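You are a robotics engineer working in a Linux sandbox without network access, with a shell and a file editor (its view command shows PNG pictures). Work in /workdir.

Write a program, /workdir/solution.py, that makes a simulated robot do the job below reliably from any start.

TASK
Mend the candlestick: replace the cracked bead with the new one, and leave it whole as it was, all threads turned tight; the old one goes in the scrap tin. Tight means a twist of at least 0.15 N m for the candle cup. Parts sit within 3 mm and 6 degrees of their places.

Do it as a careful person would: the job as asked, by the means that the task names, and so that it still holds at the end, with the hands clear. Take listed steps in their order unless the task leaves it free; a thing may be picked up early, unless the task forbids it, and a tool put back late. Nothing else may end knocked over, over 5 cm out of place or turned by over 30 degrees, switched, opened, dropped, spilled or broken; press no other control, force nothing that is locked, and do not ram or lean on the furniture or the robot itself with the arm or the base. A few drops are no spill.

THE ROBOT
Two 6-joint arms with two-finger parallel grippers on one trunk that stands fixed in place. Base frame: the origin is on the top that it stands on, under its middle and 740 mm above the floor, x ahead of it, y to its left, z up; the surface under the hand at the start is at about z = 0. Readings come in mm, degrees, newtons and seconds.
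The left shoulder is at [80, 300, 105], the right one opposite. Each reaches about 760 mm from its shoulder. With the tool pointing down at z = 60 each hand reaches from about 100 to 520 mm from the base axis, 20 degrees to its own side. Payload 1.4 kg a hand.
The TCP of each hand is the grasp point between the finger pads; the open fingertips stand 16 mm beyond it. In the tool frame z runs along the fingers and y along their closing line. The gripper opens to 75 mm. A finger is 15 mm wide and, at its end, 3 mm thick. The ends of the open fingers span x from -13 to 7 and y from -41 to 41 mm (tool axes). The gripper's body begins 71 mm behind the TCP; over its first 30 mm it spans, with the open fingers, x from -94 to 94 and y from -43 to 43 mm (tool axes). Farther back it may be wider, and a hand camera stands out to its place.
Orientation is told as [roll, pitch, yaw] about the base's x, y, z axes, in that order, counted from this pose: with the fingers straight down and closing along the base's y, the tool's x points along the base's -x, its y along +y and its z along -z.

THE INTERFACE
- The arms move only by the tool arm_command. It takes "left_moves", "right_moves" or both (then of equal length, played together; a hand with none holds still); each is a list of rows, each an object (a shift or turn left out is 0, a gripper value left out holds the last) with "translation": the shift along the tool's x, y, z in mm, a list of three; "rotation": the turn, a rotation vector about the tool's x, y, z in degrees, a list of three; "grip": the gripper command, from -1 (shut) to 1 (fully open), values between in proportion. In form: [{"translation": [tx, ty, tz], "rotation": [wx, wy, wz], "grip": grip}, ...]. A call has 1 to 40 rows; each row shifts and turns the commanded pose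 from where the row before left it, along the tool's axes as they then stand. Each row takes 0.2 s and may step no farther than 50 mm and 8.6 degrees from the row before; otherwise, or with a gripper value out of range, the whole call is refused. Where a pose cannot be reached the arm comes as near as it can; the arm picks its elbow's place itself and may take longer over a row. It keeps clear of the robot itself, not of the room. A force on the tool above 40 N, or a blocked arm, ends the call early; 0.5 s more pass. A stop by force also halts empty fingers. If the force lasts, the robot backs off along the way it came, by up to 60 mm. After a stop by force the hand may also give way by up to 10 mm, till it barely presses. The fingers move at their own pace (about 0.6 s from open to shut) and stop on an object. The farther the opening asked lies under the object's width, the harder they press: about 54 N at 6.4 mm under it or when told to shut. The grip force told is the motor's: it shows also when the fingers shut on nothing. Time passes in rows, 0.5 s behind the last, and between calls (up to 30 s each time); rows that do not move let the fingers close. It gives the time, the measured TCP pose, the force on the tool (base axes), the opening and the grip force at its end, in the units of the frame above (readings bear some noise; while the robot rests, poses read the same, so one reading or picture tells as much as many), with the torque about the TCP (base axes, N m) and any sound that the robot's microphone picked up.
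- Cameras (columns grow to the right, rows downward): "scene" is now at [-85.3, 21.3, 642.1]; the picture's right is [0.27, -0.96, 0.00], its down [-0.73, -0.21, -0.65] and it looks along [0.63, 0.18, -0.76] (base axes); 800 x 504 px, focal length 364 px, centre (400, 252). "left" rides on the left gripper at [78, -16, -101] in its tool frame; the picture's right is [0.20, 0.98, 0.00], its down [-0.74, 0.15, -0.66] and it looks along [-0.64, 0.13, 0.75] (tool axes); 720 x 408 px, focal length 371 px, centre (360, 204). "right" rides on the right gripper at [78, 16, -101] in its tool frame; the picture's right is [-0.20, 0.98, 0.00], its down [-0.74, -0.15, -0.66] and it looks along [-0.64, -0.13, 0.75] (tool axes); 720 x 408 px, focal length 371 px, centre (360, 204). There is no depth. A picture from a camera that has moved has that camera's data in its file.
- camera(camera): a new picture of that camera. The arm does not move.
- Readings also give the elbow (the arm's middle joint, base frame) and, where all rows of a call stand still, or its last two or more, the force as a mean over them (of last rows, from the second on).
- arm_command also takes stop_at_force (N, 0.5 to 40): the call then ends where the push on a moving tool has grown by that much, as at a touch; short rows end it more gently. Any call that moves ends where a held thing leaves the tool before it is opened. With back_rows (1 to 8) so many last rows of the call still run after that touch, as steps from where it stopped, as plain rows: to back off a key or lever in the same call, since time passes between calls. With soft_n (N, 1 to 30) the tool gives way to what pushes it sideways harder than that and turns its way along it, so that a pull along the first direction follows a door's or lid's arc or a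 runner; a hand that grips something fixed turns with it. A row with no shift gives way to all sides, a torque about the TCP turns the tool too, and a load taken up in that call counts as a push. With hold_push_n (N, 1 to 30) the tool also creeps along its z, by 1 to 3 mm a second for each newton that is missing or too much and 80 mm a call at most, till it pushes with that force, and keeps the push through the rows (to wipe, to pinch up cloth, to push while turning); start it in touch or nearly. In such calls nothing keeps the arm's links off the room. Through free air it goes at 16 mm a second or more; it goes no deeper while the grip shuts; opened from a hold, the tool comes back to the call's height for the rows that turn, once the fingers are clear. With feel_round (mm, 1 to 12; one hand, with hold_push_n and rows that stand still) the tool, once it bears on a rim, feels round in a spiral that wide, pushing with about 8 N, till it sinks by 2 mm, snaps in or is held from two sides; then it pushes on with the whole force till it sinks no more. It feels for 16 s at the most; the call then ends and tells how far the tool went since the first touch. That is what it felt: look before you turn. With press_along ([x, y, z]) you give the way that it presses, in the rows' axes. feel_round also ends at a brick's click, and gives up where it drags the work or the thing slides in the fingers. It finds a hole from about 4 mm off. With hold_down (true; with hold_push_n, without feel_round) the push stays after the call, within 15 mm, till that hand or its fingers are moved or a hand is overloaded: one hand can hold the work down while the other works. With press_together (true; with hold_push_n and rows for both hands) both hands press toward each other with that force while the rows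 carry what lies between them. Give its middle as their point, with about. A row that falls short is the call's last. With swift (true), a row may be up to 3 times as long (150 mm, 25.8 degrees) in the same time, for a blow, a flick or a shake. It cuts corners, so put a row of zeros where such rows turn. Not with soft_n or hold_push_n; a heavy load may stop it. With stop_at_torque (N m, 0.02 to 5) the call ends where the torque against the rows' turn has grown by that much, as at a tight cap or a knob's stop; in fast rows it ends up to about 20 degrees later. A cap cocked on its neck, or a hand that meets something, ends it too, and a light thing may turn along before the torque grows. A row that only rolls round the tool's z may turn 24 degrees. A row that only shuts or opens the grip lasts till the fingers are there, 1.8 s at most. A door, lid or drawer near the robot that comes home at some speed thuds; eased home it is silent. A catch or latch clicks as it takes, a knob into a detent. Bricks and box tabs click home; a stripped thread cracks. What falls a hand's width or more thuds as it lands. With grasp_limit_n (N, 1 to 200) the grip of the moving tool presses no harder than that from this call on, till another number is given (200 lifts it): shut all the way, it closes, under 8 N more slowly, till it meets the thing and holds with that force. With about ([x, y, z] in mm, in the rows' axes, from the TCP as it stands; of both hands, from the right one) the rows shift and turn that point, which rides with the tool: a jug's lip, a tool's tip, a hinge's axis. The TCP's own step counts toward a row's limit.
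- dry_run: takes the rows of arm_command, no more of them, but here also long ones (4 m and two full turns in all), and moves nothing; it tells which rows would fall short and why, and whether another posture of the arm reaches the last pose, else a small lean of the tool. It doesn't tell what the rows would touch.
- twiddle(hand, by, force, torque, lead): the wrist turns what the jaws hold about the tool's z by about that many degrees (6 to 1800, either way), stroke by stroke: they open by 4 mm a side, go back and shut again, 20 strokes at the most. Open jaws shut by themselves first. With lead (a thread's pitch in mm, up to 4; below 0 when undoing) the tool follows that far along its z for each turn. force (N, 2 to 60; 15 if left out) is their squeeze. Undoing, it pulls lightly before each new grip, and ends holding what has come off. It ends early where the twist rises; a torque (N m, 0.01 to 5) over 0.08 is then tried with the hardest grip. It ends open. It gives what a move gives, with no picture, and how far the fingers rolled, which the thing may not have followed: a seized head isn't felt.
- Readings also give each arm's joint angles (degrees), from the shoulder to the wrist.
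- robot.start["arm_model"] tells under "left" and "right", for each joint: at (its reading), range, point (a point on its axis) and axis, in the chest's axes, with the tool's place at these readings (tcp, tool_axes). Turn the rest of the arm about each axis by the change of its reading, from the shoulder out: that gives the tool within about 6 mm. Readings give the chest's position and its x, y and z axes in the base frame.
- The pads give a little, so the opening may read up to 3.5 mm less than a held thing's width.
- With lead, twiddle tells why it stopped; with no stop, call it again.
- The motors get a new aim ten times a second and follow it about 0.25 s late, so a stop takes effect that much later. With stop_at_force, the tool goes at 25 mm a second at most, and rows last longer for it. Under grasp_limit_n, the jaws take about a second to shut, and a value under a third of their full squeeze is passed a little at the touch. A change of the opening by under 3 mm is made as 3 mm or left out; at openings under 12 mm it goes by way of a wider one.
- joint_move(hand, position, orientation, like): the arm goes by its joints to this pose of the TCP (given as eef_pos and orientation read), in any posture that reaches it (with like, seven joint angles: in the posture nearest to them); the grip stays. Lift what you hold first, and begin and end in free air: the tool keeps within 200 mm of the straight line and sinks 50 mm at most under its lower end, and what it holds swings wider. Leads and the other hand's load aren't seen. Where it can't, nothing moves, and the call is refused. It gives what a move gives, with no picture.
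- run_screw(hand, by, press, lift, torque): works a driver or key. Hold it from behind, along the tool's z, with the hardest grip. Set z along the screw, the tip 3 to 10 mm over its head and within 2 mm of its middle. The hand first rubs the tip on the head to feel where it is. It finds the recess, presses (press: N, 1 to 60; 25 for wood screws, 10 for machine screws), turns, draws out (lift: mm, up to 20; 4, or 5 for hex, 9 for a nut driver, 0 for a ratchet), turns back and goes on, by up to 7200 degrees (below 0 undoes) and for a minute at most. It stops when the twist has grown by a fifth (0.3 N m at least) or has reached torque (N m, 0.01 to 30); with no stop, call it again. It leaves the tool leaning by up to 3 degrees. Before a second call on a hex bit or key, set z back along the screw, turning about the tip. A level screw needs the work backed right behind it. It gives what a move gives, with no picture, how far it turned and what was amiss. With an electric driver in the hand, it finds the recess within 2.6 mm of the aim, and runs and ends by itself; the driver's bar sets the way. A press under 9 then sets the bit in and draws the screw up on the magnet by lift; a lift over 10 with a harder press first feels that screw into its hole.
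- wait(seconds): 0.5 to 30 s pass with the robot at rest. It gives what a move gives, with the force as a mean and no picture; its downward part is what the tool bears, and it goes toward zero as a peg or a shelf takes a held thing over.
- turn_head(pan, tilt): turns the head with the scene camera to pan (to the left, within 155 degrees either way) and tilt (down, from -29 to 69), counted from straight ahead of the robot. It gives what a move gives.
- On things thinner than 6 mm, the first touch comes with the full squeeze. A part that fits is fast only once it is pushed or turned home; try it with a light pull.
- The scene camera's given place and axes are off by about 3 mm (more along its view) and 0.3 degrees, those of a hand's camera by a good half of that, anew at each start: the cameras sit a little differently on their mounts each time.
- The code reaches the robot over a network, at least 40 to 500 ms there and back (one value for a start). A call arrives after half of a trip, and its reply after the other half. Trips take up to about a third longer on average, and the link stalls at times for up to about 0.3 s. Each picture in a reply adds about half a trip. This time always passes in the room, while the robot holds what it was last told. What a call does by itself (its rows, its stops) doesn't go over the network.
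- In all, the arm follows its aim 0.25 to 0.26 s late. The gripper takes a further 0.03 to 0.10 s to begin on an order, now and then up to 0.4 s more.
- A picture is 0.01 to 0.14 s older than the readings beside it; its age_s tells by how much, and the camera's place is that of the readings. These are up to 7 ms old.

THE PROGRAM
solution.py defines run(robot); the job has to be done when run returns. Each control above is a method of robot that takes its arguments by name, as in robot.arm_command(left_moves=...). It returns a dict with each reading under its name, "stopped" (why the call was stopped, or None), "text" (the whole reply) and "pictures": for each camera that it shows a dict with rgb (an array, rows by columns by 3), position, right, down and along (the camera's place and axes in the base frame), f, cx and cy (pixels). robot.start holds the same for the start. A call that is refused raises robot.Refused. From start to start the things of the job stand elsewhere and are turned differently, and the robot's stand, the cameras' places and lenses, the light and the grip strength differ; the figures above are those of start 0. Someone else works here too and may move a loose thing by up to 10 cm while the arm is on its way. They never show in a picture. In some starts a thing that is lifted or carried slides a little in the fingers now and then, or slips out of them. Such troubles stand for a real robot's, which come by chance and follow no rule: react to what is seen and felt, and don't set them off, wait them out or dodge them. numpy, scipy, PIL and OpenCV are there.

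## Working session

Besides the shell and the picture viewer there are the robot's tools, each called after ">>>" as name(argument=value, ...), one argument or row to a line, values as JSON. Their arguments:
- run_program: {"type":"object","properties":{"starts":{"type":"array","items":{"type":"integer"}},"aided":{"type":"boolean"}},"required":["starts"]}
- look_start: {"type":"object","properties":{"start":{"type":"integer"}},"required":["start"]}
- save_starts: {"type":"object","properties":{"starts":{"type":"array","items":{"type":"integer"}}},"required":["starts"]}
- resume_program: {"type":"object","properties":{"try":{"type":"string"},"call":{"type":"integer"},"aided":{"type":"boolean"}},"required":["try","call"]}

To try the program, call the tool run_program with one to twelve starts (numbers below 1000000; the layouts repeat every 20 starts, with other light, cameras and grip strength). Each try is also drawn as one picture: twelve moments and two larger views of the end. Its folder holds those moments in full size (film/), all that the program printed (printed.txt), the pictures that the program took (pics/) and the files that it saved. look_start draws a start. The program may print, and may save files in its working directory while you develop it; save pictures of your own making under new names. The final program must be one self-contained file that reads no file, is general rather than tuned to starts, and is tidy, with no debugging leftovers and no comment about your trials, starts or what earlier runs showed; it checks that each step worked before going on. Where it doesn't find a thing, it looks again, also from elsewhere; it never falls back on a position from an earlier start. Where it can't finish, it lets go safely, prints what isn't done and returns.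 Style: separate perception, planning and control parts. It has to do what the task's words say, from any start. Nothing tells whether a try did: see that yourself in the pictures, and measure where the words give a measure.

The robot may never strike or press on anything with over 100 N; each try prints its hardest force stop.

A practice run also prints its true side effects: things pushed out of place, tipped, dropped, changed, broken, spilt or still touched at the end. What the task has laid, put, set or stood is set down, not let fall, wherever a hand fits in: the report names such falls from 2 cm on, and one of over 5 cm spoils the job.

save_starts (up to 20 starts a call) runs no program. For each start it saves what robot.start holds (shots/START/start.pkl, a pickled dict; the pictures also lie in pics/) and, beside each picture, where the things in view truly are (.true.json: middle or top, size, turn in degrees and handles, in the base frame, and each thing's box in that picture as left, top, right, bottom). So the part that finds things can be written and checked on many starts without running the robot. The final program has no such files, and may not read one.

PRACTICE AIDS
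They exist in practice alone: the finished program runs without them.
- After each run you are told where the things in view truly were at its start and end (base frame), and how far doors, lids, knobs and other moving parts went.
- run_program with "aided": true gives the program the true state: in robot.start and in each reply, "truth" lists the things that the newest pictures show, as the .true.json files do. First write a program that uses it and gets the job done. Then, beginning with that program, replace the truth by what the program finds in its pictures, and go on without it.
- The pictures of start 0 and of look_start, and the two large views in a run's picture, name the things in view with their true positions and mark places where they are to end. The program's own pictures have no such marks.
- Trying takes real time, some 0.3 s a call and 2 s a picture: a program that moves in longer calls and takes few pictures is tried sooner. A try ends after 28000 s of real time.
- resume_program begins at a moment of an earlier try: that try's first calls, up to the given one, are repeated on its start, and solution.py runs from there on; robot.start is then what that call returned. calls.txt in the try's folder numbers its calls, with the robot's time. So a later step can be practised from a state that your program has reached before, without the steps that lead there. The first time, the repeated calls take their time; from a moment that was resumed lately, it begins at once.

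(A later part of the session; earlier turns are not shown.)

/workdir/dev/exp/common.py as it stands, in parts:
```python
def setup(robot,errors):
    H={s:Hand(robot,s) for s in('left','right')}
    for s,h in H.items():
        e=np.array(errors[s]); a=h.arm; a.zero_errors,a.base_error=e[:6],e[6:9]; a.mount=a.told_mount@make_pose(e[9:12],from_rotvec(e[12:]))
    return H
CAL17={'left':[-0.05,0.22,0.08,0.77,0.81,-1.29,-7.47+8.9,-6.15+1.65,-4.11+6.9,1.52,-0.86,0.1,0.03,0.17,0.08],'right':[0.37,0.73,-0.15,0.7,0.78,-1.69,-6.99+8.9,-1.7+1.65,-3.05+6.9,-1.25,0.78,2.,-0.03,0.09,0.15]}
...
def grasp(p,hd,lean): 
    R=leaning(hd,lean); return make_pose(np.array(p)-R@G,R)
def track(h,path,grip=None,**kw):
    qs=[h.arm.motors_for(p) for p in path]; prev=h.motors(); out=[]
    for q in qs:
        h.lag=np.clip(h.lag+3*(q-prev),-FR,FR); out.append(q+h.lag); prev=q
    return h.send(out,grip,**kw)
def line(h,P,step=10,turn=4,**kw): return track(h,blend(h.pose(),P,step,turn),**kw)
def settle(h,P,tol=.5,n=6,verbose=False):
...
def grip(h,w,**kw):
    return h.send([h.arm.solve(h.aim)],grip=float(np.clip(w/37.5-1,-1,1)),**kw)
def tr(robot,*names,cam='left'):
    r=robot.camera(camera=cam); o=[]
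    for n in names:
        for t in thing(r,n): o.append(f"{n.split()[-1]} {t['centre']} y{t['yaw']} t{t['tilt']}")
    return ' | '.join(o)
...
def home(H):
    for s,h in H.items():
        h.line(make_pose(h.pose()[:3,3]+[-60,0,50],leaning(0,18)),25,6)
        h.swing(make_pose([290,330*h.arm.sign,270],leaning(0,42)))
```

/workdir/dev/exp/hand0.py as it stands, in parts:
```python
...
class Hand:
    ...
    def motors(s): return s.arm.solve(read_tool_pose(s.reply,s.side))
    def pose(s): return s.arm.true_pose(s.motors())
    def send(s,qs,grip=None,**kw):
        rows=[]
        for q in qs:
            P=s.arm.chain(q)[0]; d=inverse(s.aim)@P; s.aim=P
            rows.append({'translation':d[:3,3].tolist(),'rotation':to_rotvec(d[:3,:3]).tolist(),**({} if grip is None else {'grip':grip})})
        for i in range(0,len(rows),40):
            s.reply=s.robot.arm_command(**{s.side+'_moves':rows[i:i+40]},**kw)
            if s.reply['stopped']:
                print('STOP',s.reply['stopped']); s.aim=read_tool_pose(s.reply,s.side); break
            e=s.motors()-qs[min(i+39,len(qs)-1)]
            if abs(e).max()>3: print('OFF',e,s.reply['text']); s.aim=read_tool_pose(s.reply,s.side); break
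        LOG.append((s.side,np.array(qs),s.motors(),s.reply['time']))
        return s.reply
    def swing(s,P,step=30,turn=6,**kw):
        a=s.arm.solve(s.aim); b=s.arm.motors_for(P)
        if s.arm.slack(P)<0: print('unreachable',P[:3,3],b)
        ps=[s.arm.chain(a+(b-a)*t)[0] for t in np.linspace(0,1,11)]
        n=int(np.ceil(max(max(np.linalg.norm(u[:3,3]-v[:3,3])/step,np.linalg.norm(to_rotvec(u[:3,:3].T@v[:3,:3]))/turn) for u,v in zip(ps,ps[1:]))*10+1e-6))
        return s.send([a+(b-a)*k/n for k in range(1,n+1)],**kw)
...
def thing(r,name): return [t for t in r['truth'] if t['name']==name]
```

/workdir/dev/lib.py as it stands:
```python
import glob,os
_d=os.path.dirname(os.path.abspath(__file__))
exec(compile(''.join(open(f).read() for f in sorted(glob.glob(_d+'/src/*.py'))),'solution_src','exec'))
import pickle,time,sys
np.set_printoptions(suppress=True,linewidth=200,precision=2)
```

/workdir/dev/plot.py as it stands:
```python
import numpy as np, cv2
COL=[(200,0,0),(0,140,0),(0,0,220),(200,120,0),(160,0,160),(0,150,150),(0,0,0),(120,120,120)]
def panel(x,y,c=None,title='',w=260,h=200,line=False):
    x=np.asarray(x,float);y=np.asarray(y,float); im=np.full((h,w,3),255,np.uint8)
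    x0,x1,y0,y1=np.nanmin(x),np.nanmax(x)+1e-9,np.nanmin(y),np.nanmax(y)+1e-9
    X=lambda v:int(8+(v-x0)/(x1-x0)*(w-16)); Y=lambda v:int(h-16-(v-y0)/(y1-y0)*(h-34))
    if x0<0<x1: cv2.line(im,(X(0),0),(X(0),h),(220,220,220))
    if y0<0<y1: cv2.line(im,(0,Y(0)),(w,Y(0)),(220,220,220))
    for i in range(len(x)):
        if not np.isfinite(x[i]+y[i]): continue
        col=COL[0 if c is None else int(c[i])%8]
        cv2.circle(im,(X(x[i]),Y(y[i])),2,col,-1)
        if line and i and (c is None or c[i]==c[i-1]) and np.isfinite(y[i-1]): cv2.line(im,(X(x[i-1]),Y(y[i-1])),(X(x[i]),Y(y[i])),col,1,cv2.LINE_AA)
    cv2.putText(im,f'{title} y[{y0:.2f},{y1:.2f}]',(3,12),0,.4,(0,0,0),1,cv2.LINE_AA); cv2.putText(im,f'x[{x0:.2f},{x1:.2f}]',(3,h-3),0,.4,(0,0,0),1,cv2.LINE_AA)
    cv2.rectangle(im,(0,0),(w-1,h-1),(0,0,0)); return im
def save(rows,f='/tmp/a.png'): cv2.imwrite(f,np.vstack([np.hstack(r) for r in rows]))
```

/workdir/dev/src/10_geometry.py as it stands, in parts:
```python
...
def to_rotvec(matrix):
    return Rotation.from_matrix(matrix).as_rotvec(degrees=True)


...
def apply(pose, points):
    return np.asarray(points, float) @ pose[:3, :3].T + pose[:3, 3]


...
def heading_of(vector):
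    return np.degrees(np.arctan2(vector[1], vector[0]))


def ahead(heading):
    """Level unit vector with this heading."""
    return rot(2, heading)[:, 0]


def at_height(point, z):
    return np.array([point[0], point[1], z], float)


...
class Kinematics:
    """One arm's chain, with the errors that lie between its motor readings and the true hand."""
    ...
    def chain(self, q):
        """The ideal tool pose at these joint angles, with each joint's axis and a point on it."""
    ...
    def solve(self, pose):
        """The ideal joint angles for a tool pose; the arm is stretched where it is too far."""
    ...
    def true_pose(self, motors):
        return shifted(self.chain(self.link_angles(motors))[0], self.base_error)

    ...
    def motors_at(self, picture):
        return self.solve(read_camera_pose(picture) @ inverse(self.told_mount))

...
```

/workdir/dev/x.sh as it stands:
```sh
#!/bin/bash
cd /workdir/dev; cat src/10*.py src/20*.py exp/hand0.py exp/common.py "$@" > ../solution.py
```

View /tmp/a.png

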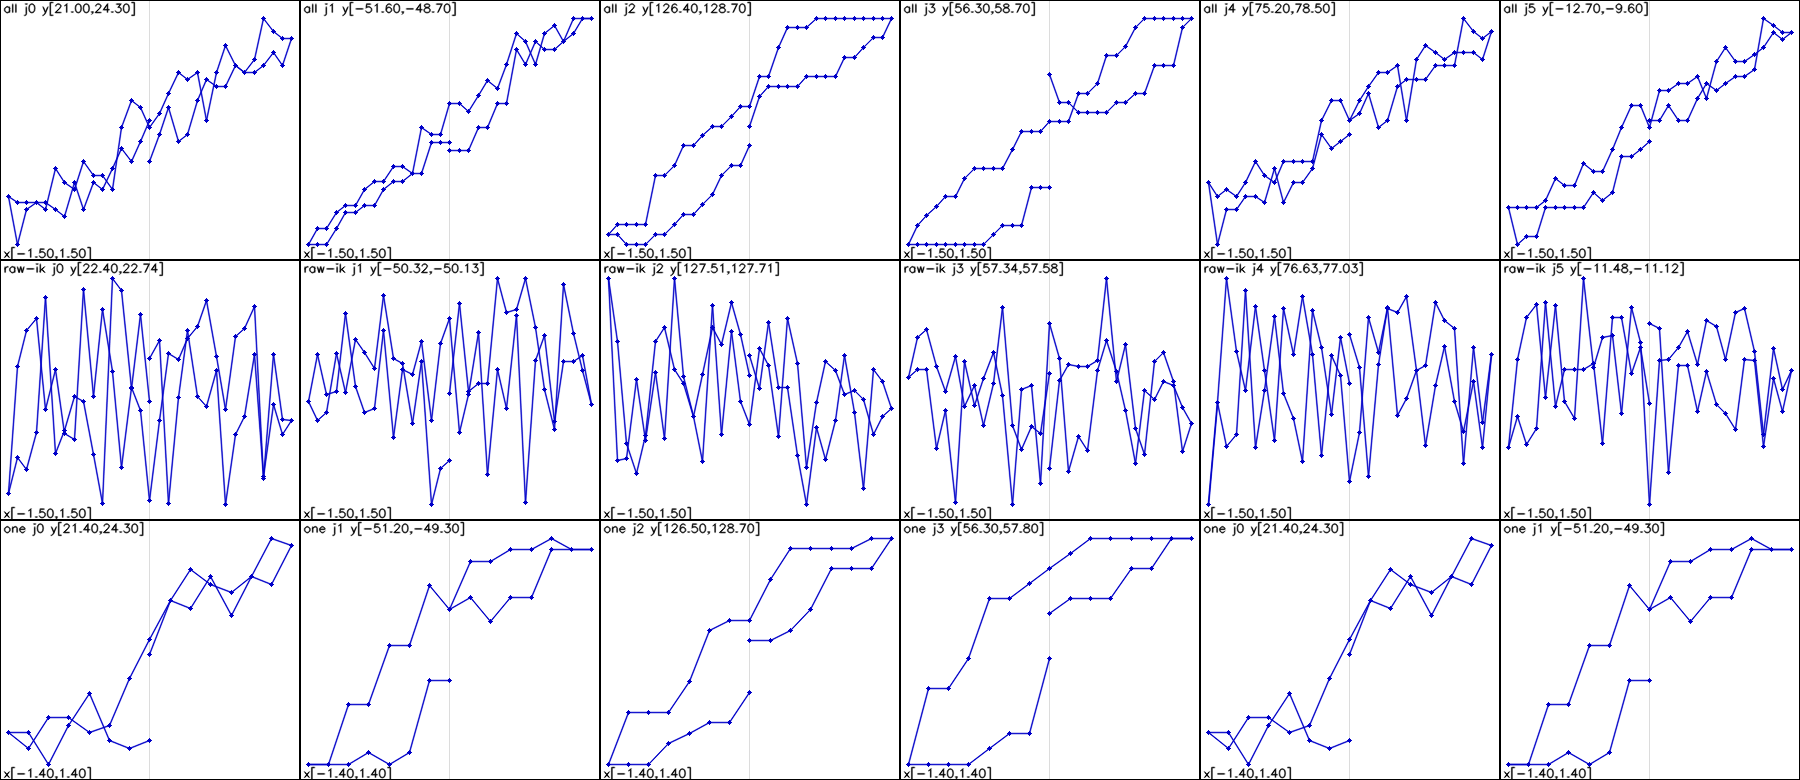

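```bash
cd /workdir/dev; cat > t6.py <<'EOF'
from lib import *
from plot import *
o=pickle.load(open('../runs/009_start17/log.pkl','rb'))
st=pickle.load(open('../shots/17/start.pkl','rb')); K=Kinematics('left',st)
q0=np.delete(o[0][5],2)-o[0][2]
E=[];C=[];T=[]
for x in o:
    a=K.chain(q0+x[1])[0]; b=K.chain(q0+x[2])[0]
    E.append(np.r_[b[:3,3]-a[:3,3],to_rotvec(b[:3,:3]@a[:3,:3].T)]); C.append(a[:3,3]); T.append(x[3])
E=np.array(E);C=np.array(C); n=np.arange(len(E))
save([[panel(n,E[:,j],title=f'err {j}',line=True,w=900,h=170),panel(n,E[:,j+3],title=f'rot {j}',line=True,w=900,h=170)] for j in range(3)]+[[panel(n,C[:,j],title=f'cmd {j}',line=True,w=900,h=170),panel(C[:,j],E[:,j],title=f'cmd vs err {j}',w=900,h=170)] for j in range(3)])
EOF
python t6.py; sed -n 10,14p ../runs/009_start17/calls.txt | cut -c1-400
```

```text
10 14.4 s arm_command
11 15.5 s arm_command
12 16.6 s arm_command
13 17.6 s arm_command
14 18.6 s arm_command
```

View /tmp/a.png

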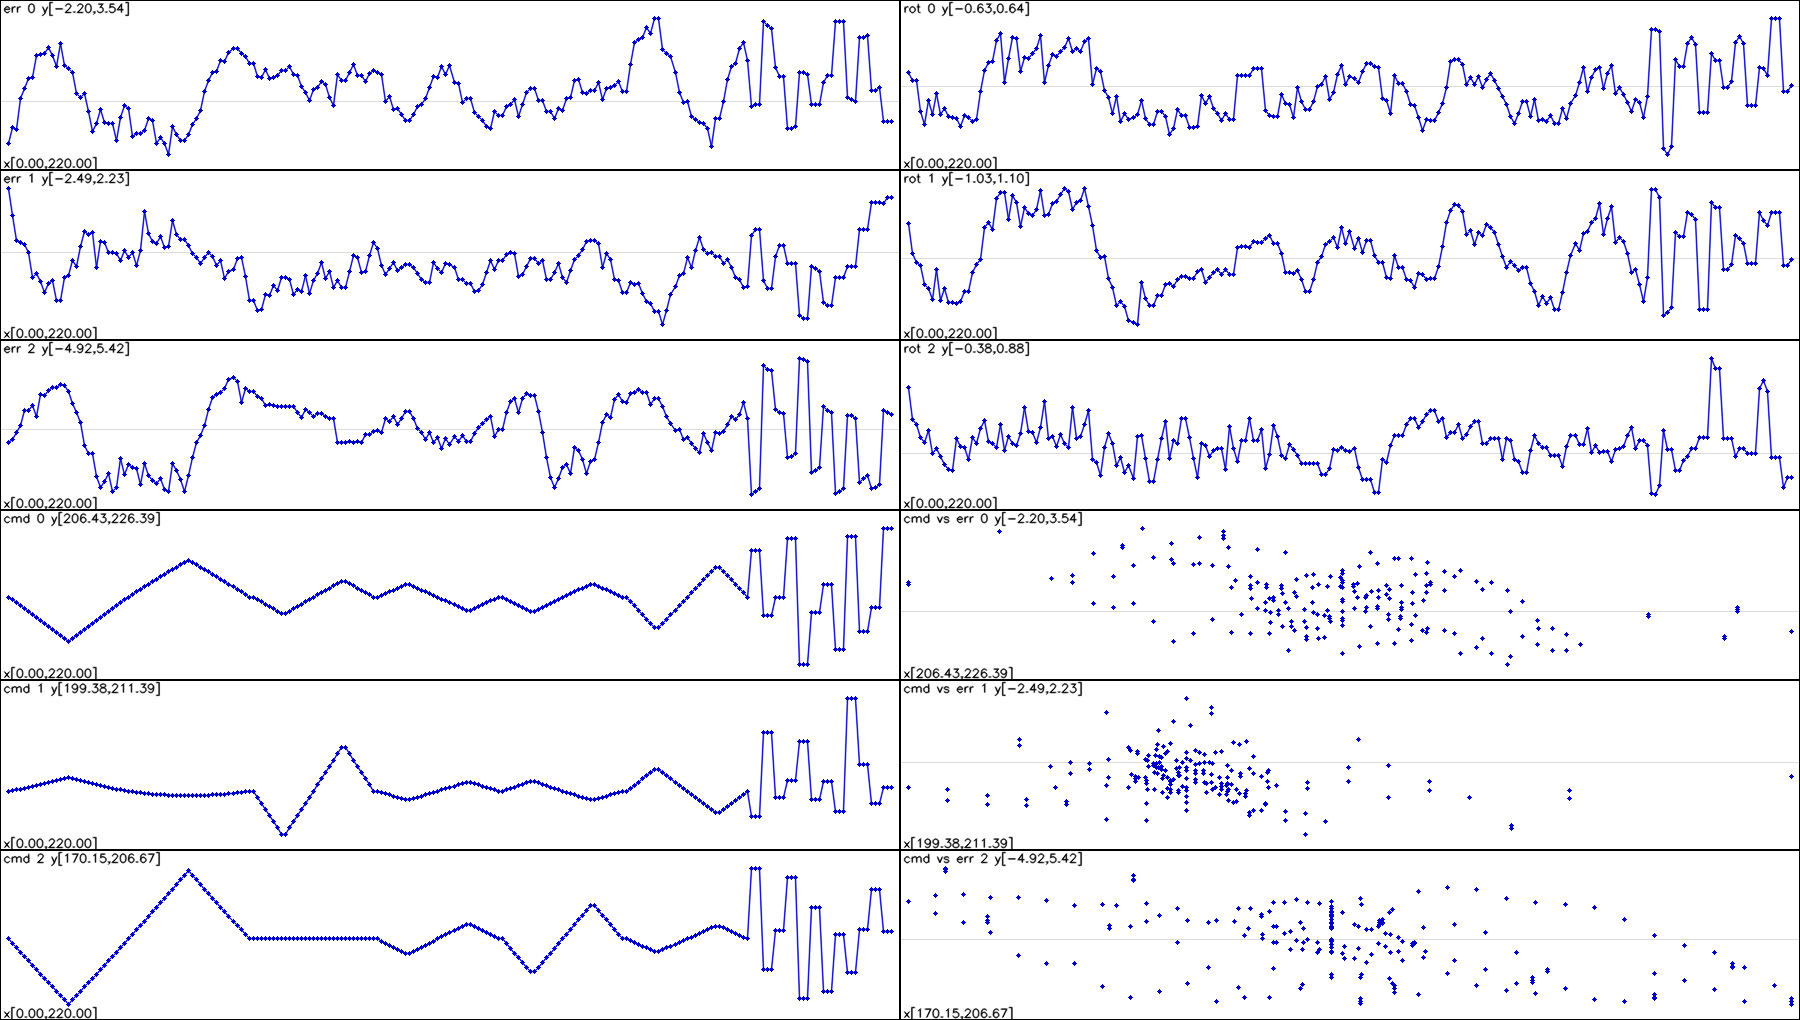

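```bash
cd /workdir/dev; cat > exp/e7.py <<'EOF'
V=[]
def snap(h,tag):
    r=h.robot.camera(camera=h.side); p=r['pictures'][h.side]
    V.append((tag,h.side,p['rgb'],h.arm.true_pose(h.arm.motors_at(p))@h.arm.mount,p['f'],h.arm.true_pose(h.arm.motors_at(p)),r['truth'],r[h.side+'_grip_width']))
def find(robot,name,near=None,cam='scene'):
    t=thing(robot.camera(camera=cam),name)
    if near is not None: t.sort(key=lambda x:np.linalg.norm(np.array(x['centre'])-near))
    return t[0]
def run(robot):
    H=setup(robot,CAL17); L,R=H['left'],H['right']; home(H)
    c=np.array([280,71,0.]); b=heading_of(c-L.arm.base)
    L.swing(grasp(c+[0,0,240]-ahead(b)*50,b-45,45))
    g=c+[0,0,178]
    line(L,grasp(g-ahead(b-45)*40,b-45,45)); line(L,grasp(g,b-45,45),5)
    for k in range(18):
        r=grip(L,0,grasp_limit_n=30)
        track(L,[grasp(g+[0,0,.25*k],b+x,45) for x in np.linspace(-45,45,14)[1:]])
        if k==17: break
        grip(L,46)
        track(L,[grasp(g+[0,0,.25*k],b+x,45) for x in np.linspace(45,-45,14)[1:]])
    print(tr(robot,'candle cup','candlestick foot'))
    line(L,grasp(g+[0,0,25],b+45,45),2); print(st(L),tr(robot,'candle cup','candlestick foot'))
    track(L,[grasp(g+[0,0,25],b+x,45) for x in np.linspace(45,0,8)[1:]])
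    R.swing(grasp(c+[0,0,190]-ahead(55)*110,55,45)); snap(L,'cup over'); snap(R,'cup over')
    spots=[np.array([60,300,0.])+ahead(a)*r for a,r in[(42,330),(30,350),(19,350),(8,350),(-3,370),(54,300),(-75,330)]]
    def park(p,z,lean,w):
        hd=heading_of(p-L.arm.base)
        L.swing(grasp(p+[0,0,200],hd,lean),20,4); line(L,grasp(p+[0,0,z+12],hd,lean),15); snap(L,'held')
        line(L,grasp(p+[0,0,z-1.5],hd,lean),1.5); print('down',st(L)); grip(L,w+18); line(L,grasp(p+[0,0,z+50]-ahead(hd)*40,hd,lean),10); snap(L,'parked')
        print(' '.join(f"{t['name']}{t['centre']}t{t['tilt']}" for t in V[-1][6] if np.linalg.norm(np.array(t['centre'])-p)<50))
        line(L,grasp(p+[0,0,200]-ahead(hd)*40,hd,lean),25)
    t=[t for t in V[-1][6] if t['name']=='candle cup'][0]
    park(spots[0],apply(L.pose(),G)[2]-t['centre'][2]+18.7,45,32)
    for k,(name,z0,gz,w,lean) in enumerate([('drip pan',148,11,54,45),('jasper bead',128,10.5,27,45),('silver collar',116,8,28,45),('silver baluster',76,30,29,45),('silver collar',64,8,28,45),('cracked bead',36,14,36,57)]):
        c=at_height(find(robot,'candlestick foot',cam='right')['centre'],0)
        L.swing(grasp(c+[0,0,215]-ahead(b)*50,b,lean)); grip(L,min(w+22,75))
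        line(L,grasp(c+[0,0,z0+gz+10]-ahead(b)*50,b,lean),20); snap(L,'before '+name); snap(R,'before '+name)
        P=grasp(c+[0,0,z0+gz],b,lean); line(L,P,6); settle(L,P,1,4); grip(L,0,grasp_limit_n=20); print(name,st(L)); snap(L,'grip '+name)
        h=apply(L.pose(),G)[2]-z0
        line(L,grasp(c+[0,0,178+h],b,lean),4); snap(L,'over '+name); snap(R,'over '+name)
        print(st(L),tr(robot,name,'candlestick foot',cam='right'))
        line(L,grasp(c+[0,0,190+h],b,lean),6)
        park(spots[k+1],h,lean,w)
    pickle.dump(V,open('log.pkl','wb'))
EOF
./x.sh exp/e7.py
```

```text
(no output)
```

>>> run_program(
  starts=[17],
  aided=true,
)

```text
start 17: the program crashed; ended at 200 s after 83 calls; force stops 0; side effects: stick cup is still touched; picture: runs/010_start17/film.png
truly, at the start (base frame, mm): candlestick foot middle [280.0, 71.0, 85.0], turned -61.0 degrees; new bead middle [303.0, 229.0, 22.0], turned -80.0 degrees; silver collar middle [280.0, 71.0, 70.0], turned -61.0 degrees; silver baluster middle [280.0, 71.0, 96.0], turned -61.0 degrees; silver collar middle [280.0, 71.0, 122.0], turned -61.0 degrees; drip pan middle [280.0, 71.0, 155.0], turned -61.0 degrees; candle cup middle [280.0, 71.0, 180.0], turned -61.0 degrees; cracked bead middle [280.0, 71.0, 50.0], turned -61.0 degrees; stick tin top [322.0, -234.0, 4.0], turned -65.0 degrees; scrap tin middle [322.0, -234.0, 14.0], turned -65.0 degrees; black bead pad middle [303.0, 229.0, 4.0], turned -80.0 degrees; candlestick leaflet middle [566.0, 67.0, 133.0], turned -108.0 degrees
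truly, at the end (base frame, mm): candlestick foot middle [277.0, 77.0, 85.0], turned -42.0 degrees; new bead middle [303.0, 229.0, 22.0], turned -80.0 degrees; silver collar middle [277.0, 77.0, 70.0], turned -41.0 degrees; silver baluster middle [277.0, 77.0, 96.0], turned -41.0 degrees; silver collar middle [277.0, 77.0, 122.0], turned -41.0 degrees; jasper bead middle [277.0, 77.0, 138.0], turned -41.0 degrees; drip pan middle [277.0, 77.0, 155.0], turned -42.0 degrees; candle cup middle [273.0, 76.0, 201.0], turned 75.0 degrees; cracked bead middle [277.0, 77.0, 50.0], turned -41.0 degrees; stick tin top [322.0, -234.0, 4.0], turned -65.0 degrees; black bead pad middle [303.0, 229.0, 4.0], turned -80.0 degrees; scrap tin middle [322.0, -234.0, 14.0], turned -65.0 degrees; candlestick leaflet middle [566.0, 67.0, 133.0], turned -108.0 degrees
cup [277.0, 77.0, 184.0] y120.0 t1 | foot [277.0, 77.0, 85.0] y-42.0 t0
t193.0 G[278.1  71.2 201.3] w31.7 f27.4 F[-0.1, 1.7, -1.4] T0.02  cup [273.0, 72.0, 204.0] y120.0 t1 | foot [277.0, 77.0, 85.0] y-42.0 t0
Traceback (most recent call last):
  File "solution.py", line 549, in run
    R.swing(grasp(c+[0,0,190]-ahead(55)*110,55,45)); snap(L,'cup over'); snap(R,'cup over')
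                                                     ~~~~^^^^^^^^^^^^^^
  File "solution.py", line 529, in snap
    V.append((tag,h.side,p['rgb'],h.arm.true_pose(h.arm.motors_at(p))@h.arm.mount,p['f'],h.arm.true_pose(h.arm.motors_at(p)),r['truth'],r[h.side+'_grip_width']))
                                                                                                                                        ~^^^^^^^^^^^^^^^^^^^^^^
KeyError: 'left_grip_width'
```

```bash
cd /workdir/dev; sed -i "s/r\[h.side+'_grip_width'\]))/h.reply[h.side+'_grip_width']))/" exp/e7.py; ./x.sh exp/e7.py
```

```text
(no output)
```

>>> run_program(
  starts=[17],
  aided=true,
)

```text
start 17: the program crashed; ended at 218 s after 91 calls; force stops 0; side effects: none; picture: runs/011_start17/film.png
truly, at the start (base frame, mm): candlestick foot middle [280.0, 71.0, 85.0], turned -61.0 degrees; new bead middle [303.0, 229.0, 22.0], turned -80.0 degrees; silver collar middle [280.0, 71.0, 70.0], turned -61.0 degrees; silver baluster middle [280.0, 71.0, 96.0], turned -61.0 degrees; silver collar middle [280.0, 71.0, 122.0], turned -61.0 degrees; drip pan middle [280.0, 71.0, 155.0], turned -61.0 degrees; candle cup middle [280.0, 71.0, 180.0], turned -61.0 degrees; cracked bead middle [280.0, 71.0, 50.0], turned -61.0 degrees; stick tin top [322.0, -234.0, 4.0], turned -65.0 degrees; scrap tin middle [322.0, -234.0, 14.0], turned -65.0 degrees; black bead pad middle [303.0, 229.0, 4.0], turned -80.0 degrees; candlestick leaflet middle [566.0, 67.0, 133.0], turned -108.0 degrees
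truly, at the end (base frame, mm): candlestick foot middle [276.0, 74.0, 85.0], turned -26.0 degrees; new bead middle [303.0, 229.0, 22.0], turned -80.0 degrees; silver collar middle [276.0, 74.0, 70.0], turned -26.0 degrees; silver baluster middle [276.0, 74.0, 96.0], turned -26.0 degrees; silver collar middle [276.0, 74.0, 122.0], turned -26.0 degrees; jasper bead middle [276.0, 74.0, 138.0], turned -26.0 degrees; drip pan middle [276.0, 74.0, 155.0], turned -25.0 degrees; candle cup middle [309.0, 521.0, 19.0], turned 163.0 degrees; cracked bead middle [276.0, 74.0, 50.0], turned -26.0 degrees; stick tin top [322.0, -234.0, 4.0], turned -65.0 degrees; black bead pad middle [303.0, 229.0, 4.0], turned -80.0 degrees; scrap tin middle [322.0, -234.0, 14.0], turned -65.0 degrees; candlestick leaflet middle [566.0, 67.0, 133.0], turned -108.0 degrees
cup [277.0, 74.0, 184.0] y120.0 t4 | foot [276.0, 74.0, 85.0] y-26.0 t0
t194.3 G[278.4  72.  201.5] w32.2 f27.5 F[0.2, -0.2, -0.6] T0.02  cup [277.0, 72.0, 205.0] y120.0 t4 | foot [276.0, 74.0, 85.0] y-26.0 t0
down t213.7 G[303.3 520.9  15.5] w32.2 f27.9 F[-1.2, -0.2, 1.5] T0.02 
Traceback (most recent call last):
  File "solution.py", line 558, in run
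    park(spots[0],apply(L.pose(),G)[2]-t['centre'][2]+18.7,45,32)
    ~~~~^^^^^^^^^^^^^^^^^^^^^^^^^^^^^^^^^^^^^^^^^^^^^^^^^^^^^^^^^
  File "solution.py", line 555, in park
    print(' '.join(f"{t['name']}{t['centre']}t{t['tilt']}" for t in V[-1][6] if np.linalg.norm(np.array(t['centre'])-p)<50))
          ~~~~~~~~^^^^^^^^^^^^^^^^^^^^^^^^^^^^^^^^^^^^^^^^^^^^^^^^^^^^^^^^^^^^^^^^^^^^^^^^^^^^^^^^^^^^^^^^^^^^^^^^^^^^^^^^^
  File "solution.py", line 555, in <genexpr>
    print(' '.join(f"{t['name']}{t['centre']}t{t['tilt']}" for t in V[-1][6] if np.linalg.norm(np.array(t['centre'])-p)<50))
                                                                                                        ~^^^^^^^^^^
KeyError: 'centre'
```

```bash
cd /workdir/dev; python - <<'EOF'
s=open('exp/e7.py').read()
s=s.replace("for t in V[-1][6] if np.linalg","for t in V[-1][6] if 'centre' in t and np.linalg").replace("t{t['tilt']}","t{t.get('tilt')}")
s=s.replace("""        track(L,[grasp(g+[0,0,.25*k],b+x,45) for x in np.linspace(-45,45,14)[1:]])
""","""        dz=8 if k<15 else 0
        track(L,[grasp(g+[0,0,.25*k-dz],b-45,45)]+[grasp(g+[0,0,.25*k-dz],b+x,45) for x in np.linspace(-45,45,14)[1:]])
        print(k,st(L),tr(robot,'candle cup','candlestick foot'))
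        if dz: track(L,[grasp(g+[0,0,.25*k],b+45,45)])
""")
open('exp/e7.py','w').write(s)
EOF
./x.sh exp/e7.py
```

```text
(no output)
```

>>> run_program(
  starts=[17],
  aided=true,
)

```text
start 17: the program ran to its end; ended at 564 s after 276 calls; force stops 0; side effects: none; picture: runs/012_start17/film.png
truly, at the start (base frame, mm): candlestick foot middle [280.0, 71.0, 85.0], turned -61.0 degrees; new bead middle [303.0, 229.0, 22.0], turned -80.0 degrees; silver collar middle [280.0, 71.0, 70.0], turned -61.0 degrees; silver baluster middle [280.0, 71.0, 96.0], turned -61.0 degrees; silver collar middle [280.0, 71.0, 122.0], turned -61.0 degrees; drip pan middle [280.0, 71.0, 155.0], turned -61.0 degrees; candle cup middle [280.0, 71.0, 180.0], turned -61.0 degrees; cracked bead middle [280.0, 71.0, 50.0], turned -61.0 degrees; stick tin top [322.0, -234.0, 4.0], turned -65.0 degrees; scrap tin middle [322.0, -234.0, 14.0], turned -65.0 degrees; black bead pad middle [303.0, 229.0, 4.0], turned -80.0 degrees; candlestick leaflet middle [566.0, 67.0, 133.0], turned -108.0 degrees
truly, at the end (base frame, mm): candlestick foot middle [391.0, 408.0, 36.0], turned 97.0 degrees; new bead middle [303.0, 229.0, 22.0], turned -80.0 degrees; silver collar middle [376.0, 407.0, 37.0], turned 91.0 degrees; silver baluster middle [403.0, 409.0, 33.0], turned 93.0 degrees; silver collar middle [428.0, 410.0, 30.0], turned 91.0 degrees; jasper bead middle [444.0, 411.0, 28.0], turned 91.0 degrees; drip pan middle [461.0, 412.0, 27.0], turned 101.0 degrees; candle cup middle [486.0, 413.0, 23.0], turned -85.0 degrees; cracked bead middle [356.0, 406.0, 40.0], turned 91.0 degrees; scrap tin middle [322.0, -234.0, 14.0], turned -65.0 degrees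; black bead pad middle [303.0, 229.0, 4.0], turned -80.0 degrees; candlestick leaflet middle [566.0, 67.0, 133.0], turned -108.0 degrees
: [71.1, -31.0, 0.0, 124.3, 29.9, 100.0, 4.3]
left_elbow: [21.9, 409.9, 331.0]
right_eef_pos: [178.0, -37.7, 189.6]
right_orientation: [3.5, -40.3, 59.4]
right_wrist_force: [-11.9, -9.9, 1.4]
right_wrist_torque: [1.29, -1.5, 0.57]
right_grip_width: 75.0
right_finger_force: 0.1
right_joint angles: [65.3, -22.6, 0.0, 114.5, 47.7, 90.3, 4.5]
right_elbow: [25.8, -374.1, 349.0]
left joints allow a turn about the tool's z of: [120.0, -120.0]
chest position: [-0.1, -0.0, 105.0]
chest axes: [[1.0, 0.0, 0.0], [0.0, 1.0, 0.0], [0.0, 0.0, 1.0]]
head pan, tilt: [4.3, 58.5]
stops so far: 1
OFF [  2.02  -1.51  -3.07 -16.58   5.96   3.92] time: 547.7
left_eef_pos: [152.3, -63.7, 125.4]
left_orientation: [-20.9, -78.8, -51.1]
left_wrist_force: [14.7, 17.9, 11.2]
left_wrist_torque: [-1.43, 1.7, -0.81]
left_grip_width: 0.0
left_finger_force: 17.3
left_joint angles: [77.4, -17.6, 0.0, 156.2, -38.1, 95.0, 5.0]
left_elbow: [46.9, 358.0, 357.1]
right_eef_pos: [146.0, -117.7, 137.8]
right_orientation: [-0.9, -16.6, 64.5]
right_wrist_force: [-14.4, -16.9, -8.1]
right_wrist_torque: [0.78, -1.34, 1.56]
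right_grip_width: 75.0
right_finger_force: 0.3
right_joint angles: [65.4, -21.1, 0.0, 118.2, 66.4, 91.1, 0.9]
right_elbow: [29.1, -368.0, 351.1]
left joints allow a turn about the tool's z of: [20.0, -120.0]
chest position: [-0.1, -0.0, 105.0]
chest axes: [[1.0, 0.0, 0.0], [0.0, 1.0, 0.0], [0.0, 0.0, 1.0]]
head pan, tilt: [4.3, 58.5]
stops so far: 1
OFF [-0.47 -1.1  -2.66 -3.41 -1.59 -3.27] time: 557.0
left_eef_pos: [151.6, -53.5, 103.2]
left_orientation: [0.6, -74.4, -76.3]
left_wrist_force: [14.5, 12.0, 16.0]
left_wrist_torque: [-0.8, 2.06, -0.59]
left_grip_width: 0.0
left_finger_force: 17.4
left_joint angles: [75.4, -17.6, 0.0, 156.9, -33.7, 89.7, -0.2]
left_elbow: [45.0, 358.0, 357.1]
right_eef_pos: [145.5, -119.8, 128.8]
right_orientation: [-1.2, -14.3, 65.6]
right_wrist_force: [-15.4, -11.5, -13.2]
right_wrist_torque: [-0.69, -1.33, 1.62]
right_grip_width: 75.0
right_finger_force: 0.7
right_joint angles: [65.6, -19.6, 0.0, 119.1, 66.2, 91.3, 0.1]
right_elbow: [32.1, -362.0, 353.9]
left joints allow a turn about the tool's z of: [10.0, -130.0]
chest position: [-0.1, -0.0, 105.0]
chest axes: [[1.0, 0.0, 0.0], [0.0, 1.0, 0.0], [0.0, 0.0, 1.0]]
head pan, tilt: [4.3, 58.5]
stops so far: 1
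down t557.0 G[157.4 -60.   95.1] w0.0 f17.4 F[14.5, 12.0, 16.0] T-0.59 
STOP stopped in row 1 (right hand): the arm was blocked (hand on the other arm); the commanded pose is now the measured one
```

```bash
cd /workdir; grep -vE '^(left|right|chest|head|stops)' runs/012_start17/printed.txt | cut -c1-220 | head -50
```

```text
0 t22.7 G[283.6  65.6 177.9] w32.4 f26.3 F[-0.2, -0.8, 0.8] T0.0  cup [282.0, 67.0, 180.0] y28.0 t0 | foot [282.0, 66.0, 85.0] y-53.0 t0
1 t34.2 G[282.5  65.2 178.5] w32.5 f28.5 F[-0.6, 0.6, 0.2] T-0.03  cup [286.0, 65.0, 181.0] y116.0 t1 | foot [286.0, 64.0, 86.0] y-46.0 t1
2 t45.4 G[281.3  60.4 178.8] w30.6 f25.8 F[-0.8, 0.4, 0.8] T-0.1  cup [292.0, 60.0, 182.0] y-156.0 t1 | foot [291.0, 58.0, 86.0] y-35.0 t1
3 t58.4 G[279.7  77.6 172.2] w0.0 f0.2 F[-0.8, 4.2, -1.4] T-0.02  cup [290.0, 56.0, 181.0] y-154.0 t0 | foot [290.0, 56.0, 85.0] y-34.0 t0
4 t71.4 G[277.6  77.3 172.3] w0.0 f1.1 F[-1.1, 3.7, 0.6] T-0.04  cup [289.0, 56.0, 181.0] y-141.0 t0 | foot [289.0, 56.0, 85.0] y-32.0 t0
5 t83.9 G[280.5  79.1 172.1] w0.0 f44.5 F[-0.7, 2.6, 0.5] T-0.03  cup [288.0, 57.0, 181.0] y-128.0 t0 | foot [288.0, 57.0, 85.0] y-31.0 t0
6 t95.8 G[283.7  61.  182.1] w28.2 f29.6 F[-0.3, -0.9, 1.4] T-0.06  cup [298.0, 60.0, 183.0] y-34.0 t3 | foot [298.0, 55.0, 87.0] y-11.0 t3
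7 t108.6 G[279.7  70.9 172.2] w0.0 f4.0 F[-0.4, 2.3, -2.2] T-0.04  cup [297.0, 52.0, 181.0] y-43.0 t0 | foot [297.0, 52.0, 85.0] y-12.0 t0
8 t121.2 G[279.8  71.7 172.3] w0.0 f2.6 F[0.9, 3.3, -1.7] T-0.07  cup [296.0, 52.0, 181.0] y-19.0 t0 | foot [296.0, 52.0, 85.0] y-12.0 t0
9 t133.7 G[280.1  71.5 172.5] w0.9 f0.1 F[0.0, 2.3, -2.5] T-0.08  cup [296.0, 51.0, 181.0] y21.0 t0 | foot [296.0, 51.0, 85.0] y-11.0 t0
10 t147.2 G[280.2  71.4 172.5] w0.0 f10.3 F[0.0, 2.0, -1.7] T-0.07  cup [295.0, 51.0, 181.0] y50.0 t0 | foot [295.0, 51.0, 85.0] y-11.0 t0
11 t160.2 G[279.8  72.  172.6] w0.3 f0.1 F[0.4, 3.3, -1.9] T-0.04  cup [295.0, 51.0, 181.0] y73.0 t0 | foot [295.0, 51.0, 85.0] y-10.0 t0
12 t173.3 G[278.9  72.9 172.7] w0.0 f0.1 F[0.0, 2.2, -1.8] T-0.06  cup [294.0, 50.0, 181.0] y99.0 t0 | foot [294.0, 50.0, 85.0] y-9.0 t0
13 t186.2 G[279.3  72.  172.6] w0.0 f17.1 F[-1.3, 2.5, -1.9] T-0.03  cup [293.0, 50.0, 181.0] y122.0 t0 | foot [293.0, 50.0, 85.0] y-8.0 t0
14 t198.9 G[279.2  71.8 172.8] w0.0 f0.1 F[0.4, 3.2, -3.3] T-0.06  cup [292.0, 50.0, 181.0] y140.0 t0 | foot [292.0, 50.0, 85.0] y-6.0 t0
15 t211.7 G[279.7  72.6 181.6] w0.0 f2.5 F[0.1, 1.9, -2.2] T-0.04  cup [291.0, 49.0, 181.0] y151.0 t0 | foot [291.0, 49.0, 85.0] y-6.0 t0
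16 t223.6 G[280.9  72.3 181.2] w0.0 f2.3 F[0.2, 2.3, -2.0] T-0.08  cup [288.0, 49.0, 181.0] y-178.0 t0 | foot [288.0, 49.0, 85.0] y-2.0 t0
17 t235.3 G[279.   73.3 182.1] w0.0 f0.2 F[0.5, 1.7, -1.1] T-0.04  cup [288.0, 49.0, 181.0] y-166.0 t0 | foot [288.0, 49.0, 85.0] y-1.0 t0
cup [288.0, 49.0, 181.0] y-166.0 t0 | foot [288.0, 49.0, 85.0] y-1.0 t0
t239.3 G[279.8  72.  202.2] w0.0 f0.1 F[-0.7, 2.6, -2.5] T-0.03  cup [288.0, 49.0, 181.0] y-166.0 t0 | foot [288.0, 49.0, 85.0] y-1.0 t0
down t258.8 G[303.6 521.5  39.9] w0.0 f0.1 F[0.6, -0.6, 1.4] T0.02 

drip pan t281.8 G[286.9  50.  159.3] w53.2 f17.1 F[0.5, -1.5, -0.2] T0.04 
OFF [-0.18  0.99  2.3   3.01 -0.36  0.08] time: 284.7
t284.7 G[276.7  61.9 162.1] w53.0 f16.7 F[-1.2, 1.3, -7.4] T-0.01  pan [278.0, 62.0, 156.0] y16.0 t1 | foot [279.0, 62.0, 85.0] y3.0 t0
OFF [-0.27  0.24  2.81  3.54 -2.89  3.72] time: 294.2
OFF [  0.21  -0.37  -8.56 -17.2   -0.75   1.32] time: 297.8
STOP stopped in row 19 (left hand): the held thing left the tool; the commanded pose is now the measured one
down t303.6 G[401.4 486.8  60.3] w32.8 f13.6 F[-0.5, 0.0, 0.2] T0.04 

unreachable [312.93 483.63 219.95] [ -52.54   14.11   70.68  102.26   44.54 -100.97]
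OFF [  5.42  -9.36  11.05 -14.89  11.38  25.06] time: 314.0
STOP stopped in row 1 (left hand): the held thing left the tool; the commanded pose is now the measured one
jasper bead t330.2 G[346.6 448.3 135.7] w11.7 f0.0 F[-0.1, 1.1, 0.6] T0.01 
t334.1 G[348.9 444.8 184.7] w0.0 f0.1 F[-2.7, -1.2, -2.2] T0.01  bead [364.0, 433.0, 142.0] y105.0 t7 | foot [359.0, 436.0, 90.0] y75.0 t7
STOP stopped in row 12 (left hand): the arm was blocked (hand on something outside); the commanded pose is now the measured one
OFF [-0.05 -2.59 -1.6  -4.8  -0.49  0.02] time: 364.4
down t364.4 G[438.1 425.4  88.2] w0.0 f0.3 F[1.2, -1.7, 6.4] T0.03 
OFF [-0.    0.82 -2.37 -4.89  1.55 -0.48] time: 368.4
cracked bead[409.0, 399.0, 40.0]t98
OFF [-0.72  8.01 -0.05  9.41 -0.51 -0.18] time: 370.7
silver collar t389.0 G[398.9 385.6 123.6] w0.0 f21.1 F[0.9, 0.2, 0.2] T0.02 
t393.5 G[400.9 383.9 188.4] w0.0 f20.9 F[-2.3, -2.1, -2.4] T-0.01  collar [387.0, 385.0, 37.0] y89.0 t98 | collar [439.0, 389.0, 30.0] y90.0 t98 | foot [402.0, 386.0, 36.0] y94.0 t98
down t407.9 G[404.5 347.1   8.9] w0.0 f21.0 F[-1.9, -0.9, 3.6] T0.02 

unreachable [362.93 453.63 219.95] [-42.34  13.85  70.78  92.25  43.89 -86.64]
OFF [ 3.01 -4.23  4.86 -4.98  3.84  7.98] time: 418.5
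silver baluster t430.1 G[401.8 415.1 108.3] w0.0 f44.7 F[1.1, 1.5, 0.7] T-0.02 
t436.6 G[400.6 413.5 210.1] w0.0 f44.9 F[-1.6, -2.5, -3.5] T0.0  baluster [413.0, 413.0, 33.0] y83.0 t98 | foot [401.0, 414.0, 36.0] y91.0 t98
down t450.2 G[430.4 280.3  33. ] w0.0 f44.1 F[-0.3, -0.1, 1.2] T0.04 
```

View /workdir/runs/012_start17/film.png

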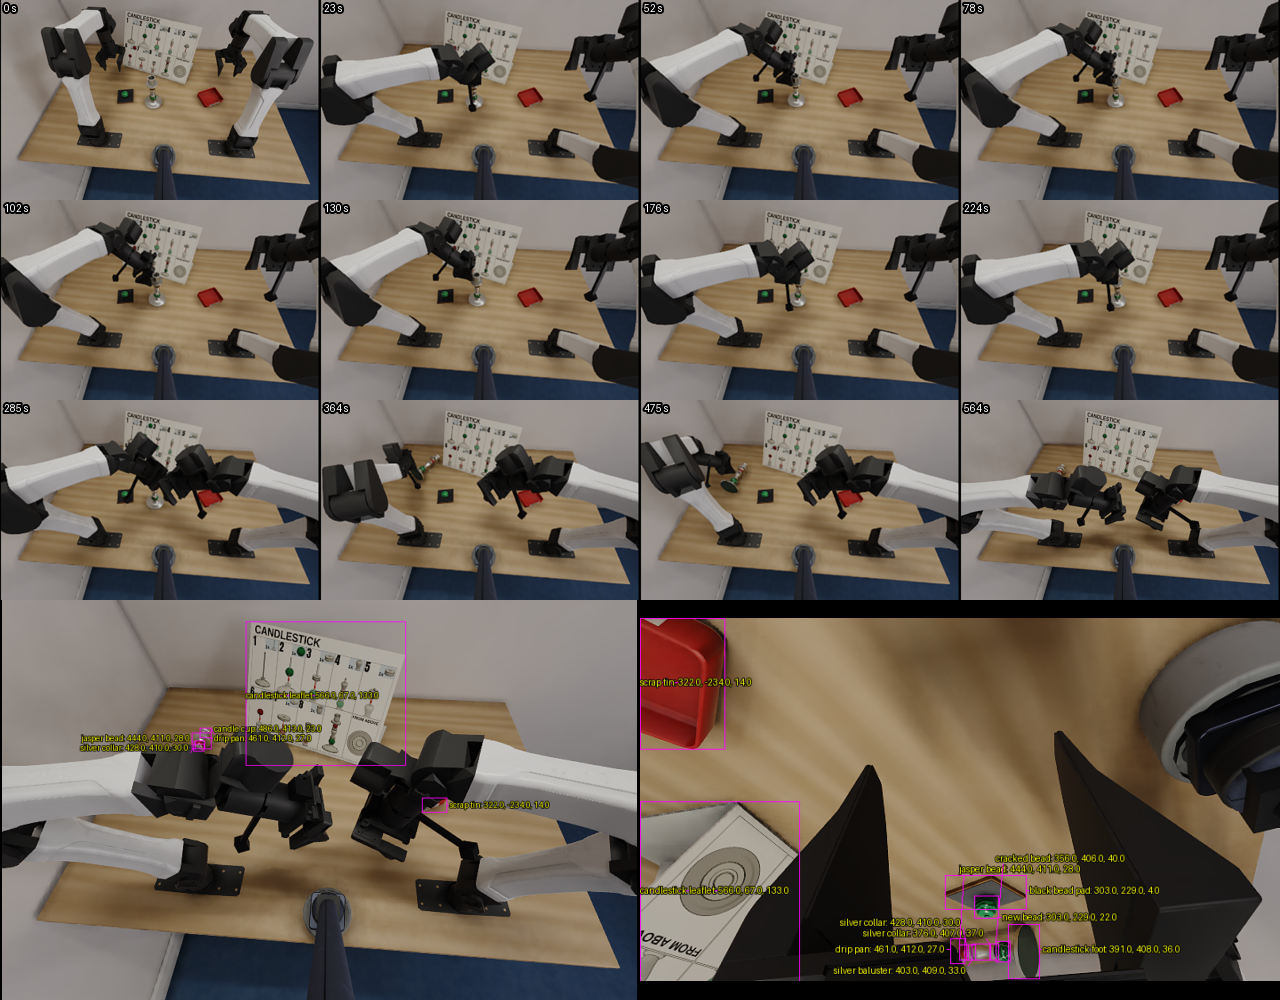

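```bash
cd /workdir/dev; cat > t7.py <<'EOF'
from lib import *
import re
st=pickle.load(open('../shots/17/start.pkl','rb')); K=Kinematics('left',st)
txt=open('../runs/012_start17/printed.txt').read()
for blk in txt.split('OFF ')[1:]:
    e=np.array(re.match(r'\[(.*?)\]',blk).group(1).split(),float)
    g=lambda n:np.array(eval(re.search(n+r': (\[.*?\])',blk).group(1)))
    q=np.delete(g('left_joint angles'),2); F=g('left_wrist_force'); T=g('left_wrist_torque')
    P,ax,pt=K.chain(q)
    tau=np.cross(ax,(P[:3,3]-pt)/1000)@F+ax@T
    print(e,tau,(tau/e*57.3).round(0),'short' if 'out of reach' in blk else '')
EOF
python t7.py
```

```text
[-0.18  0.99  2.3   3.01 -0.36  0.08] [ 0.02  2.04  3.04  1.23 -0.04  0.01] [ -5. 118.  76.  23.   6.   6.] 
[-0.27  0.24  2.81  3.54 -2.89  3.72] [ 0.34  2.28  2.8   0.96 -0.05  0.03] [-72. 545.  57.  15.   1.   0.] 
[  0.21  -0.37  -8.56 -17.2   -0.75   1.32] [-0.09 -3.37 -4.76 -2.36  0.03  0.01] [-25. 522.  32.   8.  -2.   0.] 
[  5.42  -9.36  11.05 -14.89  11.38  25.06] [ 0.33  0.1   0.57  0.47 -0.04  0.1 ] [ 3. -1.  3. -2. -0.  0.] short
[-0.05 -2.59 -1.6  -4.8  -0.49  0.02] [ 0.76 -2.32 -2.72 -1.24 -0.35  0.16] [-871.   51.   97.   15.   41.  459.] 
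[-0.    0.82 -2.37 -4.89  1.55 -0.48] [ 0.21 -2.15 -4.04 -2.07 -0.03 -0.08] [ -inf -150.   98.   24.   -1.    9.] 
[-0.72  8.01 -0.05  9.41 -0.51 -0.18] [ 0.07  0.27  1.01  0.67  0.01 -0.03] [   -6.     2. -1160.     4.    -1.    11.] 
[ 3.01 -4.23  4.86 -4.98  3.84  7.98] [ 0.5   0.38  0.62  0.29 -0.02  0.06] [ 9. -5.  7. -3. -0.  0.] short
[ 3.41 -3.2   4.48 -4.78  3.52  6.67] [ 0.62  0.06  0.81  0.72 -0.04  0.14] [10. -1. 10. -9. -1.  1.] short
[ 0.69 -1.34 -1.79  3.12  0.51  0.56] [-0.22 -3.83 -1.71  0.19  0.09 -0.03] [-19. 164.  55.   3.  10.  -3.] 
[ 0.1   1.31  2.91 -3.66 -0.14  0.43] [-0.08  0.53  1.    0.42  0.04 -0.01] [-44.  23.  20.  -7. -17.  -1.] 
[-0.99 -7.97  6.41 -7.05  8.75 14.48] [0.17 0.41 0.67 0.3  0.16 0.05] [-10.  -3.   6.  -2.   1.   0.] short
[-3.99 -1.67 -0.59  4.07 10.75  2.89] [-5.29 -1.22  0.11  0.43  2.04  0.45] [ 76.  42. -11.   6.  11.   9.] 
[  2.02  -1.51  -3.07 -16.58   5.96   3.92] [-6.19 -5.3  -2.6  -2.34  2.05  1.05] [-176.  201.   49.    8.   20.   15.] 
[-0.47 -1.1  -2.66 -3.41 -1.59 -3.27] [-5.63 -5.76 -5.03 -2.92  1.67  1.2 ] [686. 300. 108.  49. -60. -21.] /workdir/dev/t7.py:11: RuntimeWarning: divide by zero encountered in divide
  print(e,tau,(tau/e*57.3).round(0),'short' if 'out of reach' in blk else '')
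```

```bash
cd /workdir/dev; sed -i "s/print('OFF',e,s.reply\['text'\]); s.aim=read_tool_pose(s.reply,s.side); break/print('OFF',e); s.aim=read_tool_pose(s.reply,s.side); break/; s/if abs(e).max()>3:/if 'out of reach' in s.reply['text']:/" exp/hand0.py; grep -n OFF exp/hand0.py; cat > exp/e8.py <<'EOF'
def run(robot):
    H=setup(robot,CAL17); L,R=H['left'],H['right']; home(H); out=[]
    rng=np.random.default_rng(0); KK=np.array([80,80,80,20,10,10])/57.3
    for p,hd in[([380,400,0],20),([300,480,0],-10),([420,330,0],40)]:
        p=np.array(p,float); L.swing(grasp(p+[0,0,80],hd,40),grip=-1); line(L,grasp(p+[0,0,6],hd,40),6)
        for k in range(16):
            q=L.motors(); P,ax,pt=L.arm.chain(q); tip=apply(P,[0,0,16])
            F=np.r_[rng.uniform(-4,4,2),-rng.uniform(8,22)] if k else np.array([0,0,-10.])
            tau=np.cross(ax,(tip-pt)/1000)@F
            a=L.arm.solve(L.aim); b=q+tau/KK
            r=L.send([a+(b-a)*t for t in(.25,.5,.75,1,1,1,1)])
            out.append((L.arm.solve(L.aim),L.motors(),np.array(r['left_wrist_force']),np.array(r['left_wrist_torque']),F))
        L.line(grasp(p+[0,0,80],hd,40),8,2)
    pickle.dump(out,open('log.pkl','wb'))
EOF
./x.sh exp/e8.py
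```

```text
20:            if 'out of reach' in s.reply['text']: print('OFF',e); s.aim=read_tool_pose(s.reply,s.side); break
```

>>> run_program(
  starts=[17],
  aided=true,
)

```text
start 17: the program ran to its end; ended at 145 s after 61 calls; force stops 0; side effects: none; picture: runs/013_start17/film.png
truly, at the start (base frame, mm): candlestick foot middle [280.0, 71.0, 85.0], turned -61.0 degrees; new bead middle [303.0, 229.0, 22.0], turned -80.0 degrees; silver collar middle [280.0, 71.0, 70.0], turned -61.0 degrees; silver baluster middle [280.0, 71.0, 96.0], turned -61.0 degrees; silver collar middle [280.0, 71.0, 122.0], turned -61.0 degrees; drip pan middle [280.0, 71.0, 155.0], turned -61.0 degrees; candle cup middle [280.0, 71.0, 180.0], turned -61.0 degrees; cracked bead middle [280.0, 71.0, 50.0], turned -61.0 degrees; stick tin top [322.0, -234.0, 4.0], turned -65.0 degrees; scrap tin middle [322.0, -234.0, 14.0], turned -65.0 degrees; black bead pad middle [303.0, 229.0, 4.0], turned -80.0 degrees; candlestick leaflet middle [566.0, 67.0, 133.0], turned -108.0 degrees
truly, at the end (base frame, mm): candlestick foot middle [280.0, 71.0, 85.0], turned -61.0 degrees; new bead middle [298.0, 231.0, 22.0], turned -81.0 degrees; silver collar middle [280.0, 71.0, 70.0], turned -61.0 degrees; silver baluster middle [280.0, 71.0, 96.0], turned -61.0 degrees; silver collar middle [280.0, 71.0, 122.0], turned -61.0 degrees; drip pan middle [280.0, 71.0, 155.0], turned -61.0 degrees; candle cup middle [280.0, 71.0, 180.0], turned -61.0 degrees; cracked bead middle [280.0, 71.0, 50.0], turned -61.0 degrees; stick tin top [322.0, -234.0, 4.0], turned -65.0 degrees; black bead pad middle [302.0, 229.0, 4.0], turned -80.0 degrees; scrap tin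 middle [322.0, -234.0, 14.0], turned -65.0 degrees; candlestick leaflet middle [566.0, 67.0, 133.0], turned -108.0 degrees
```

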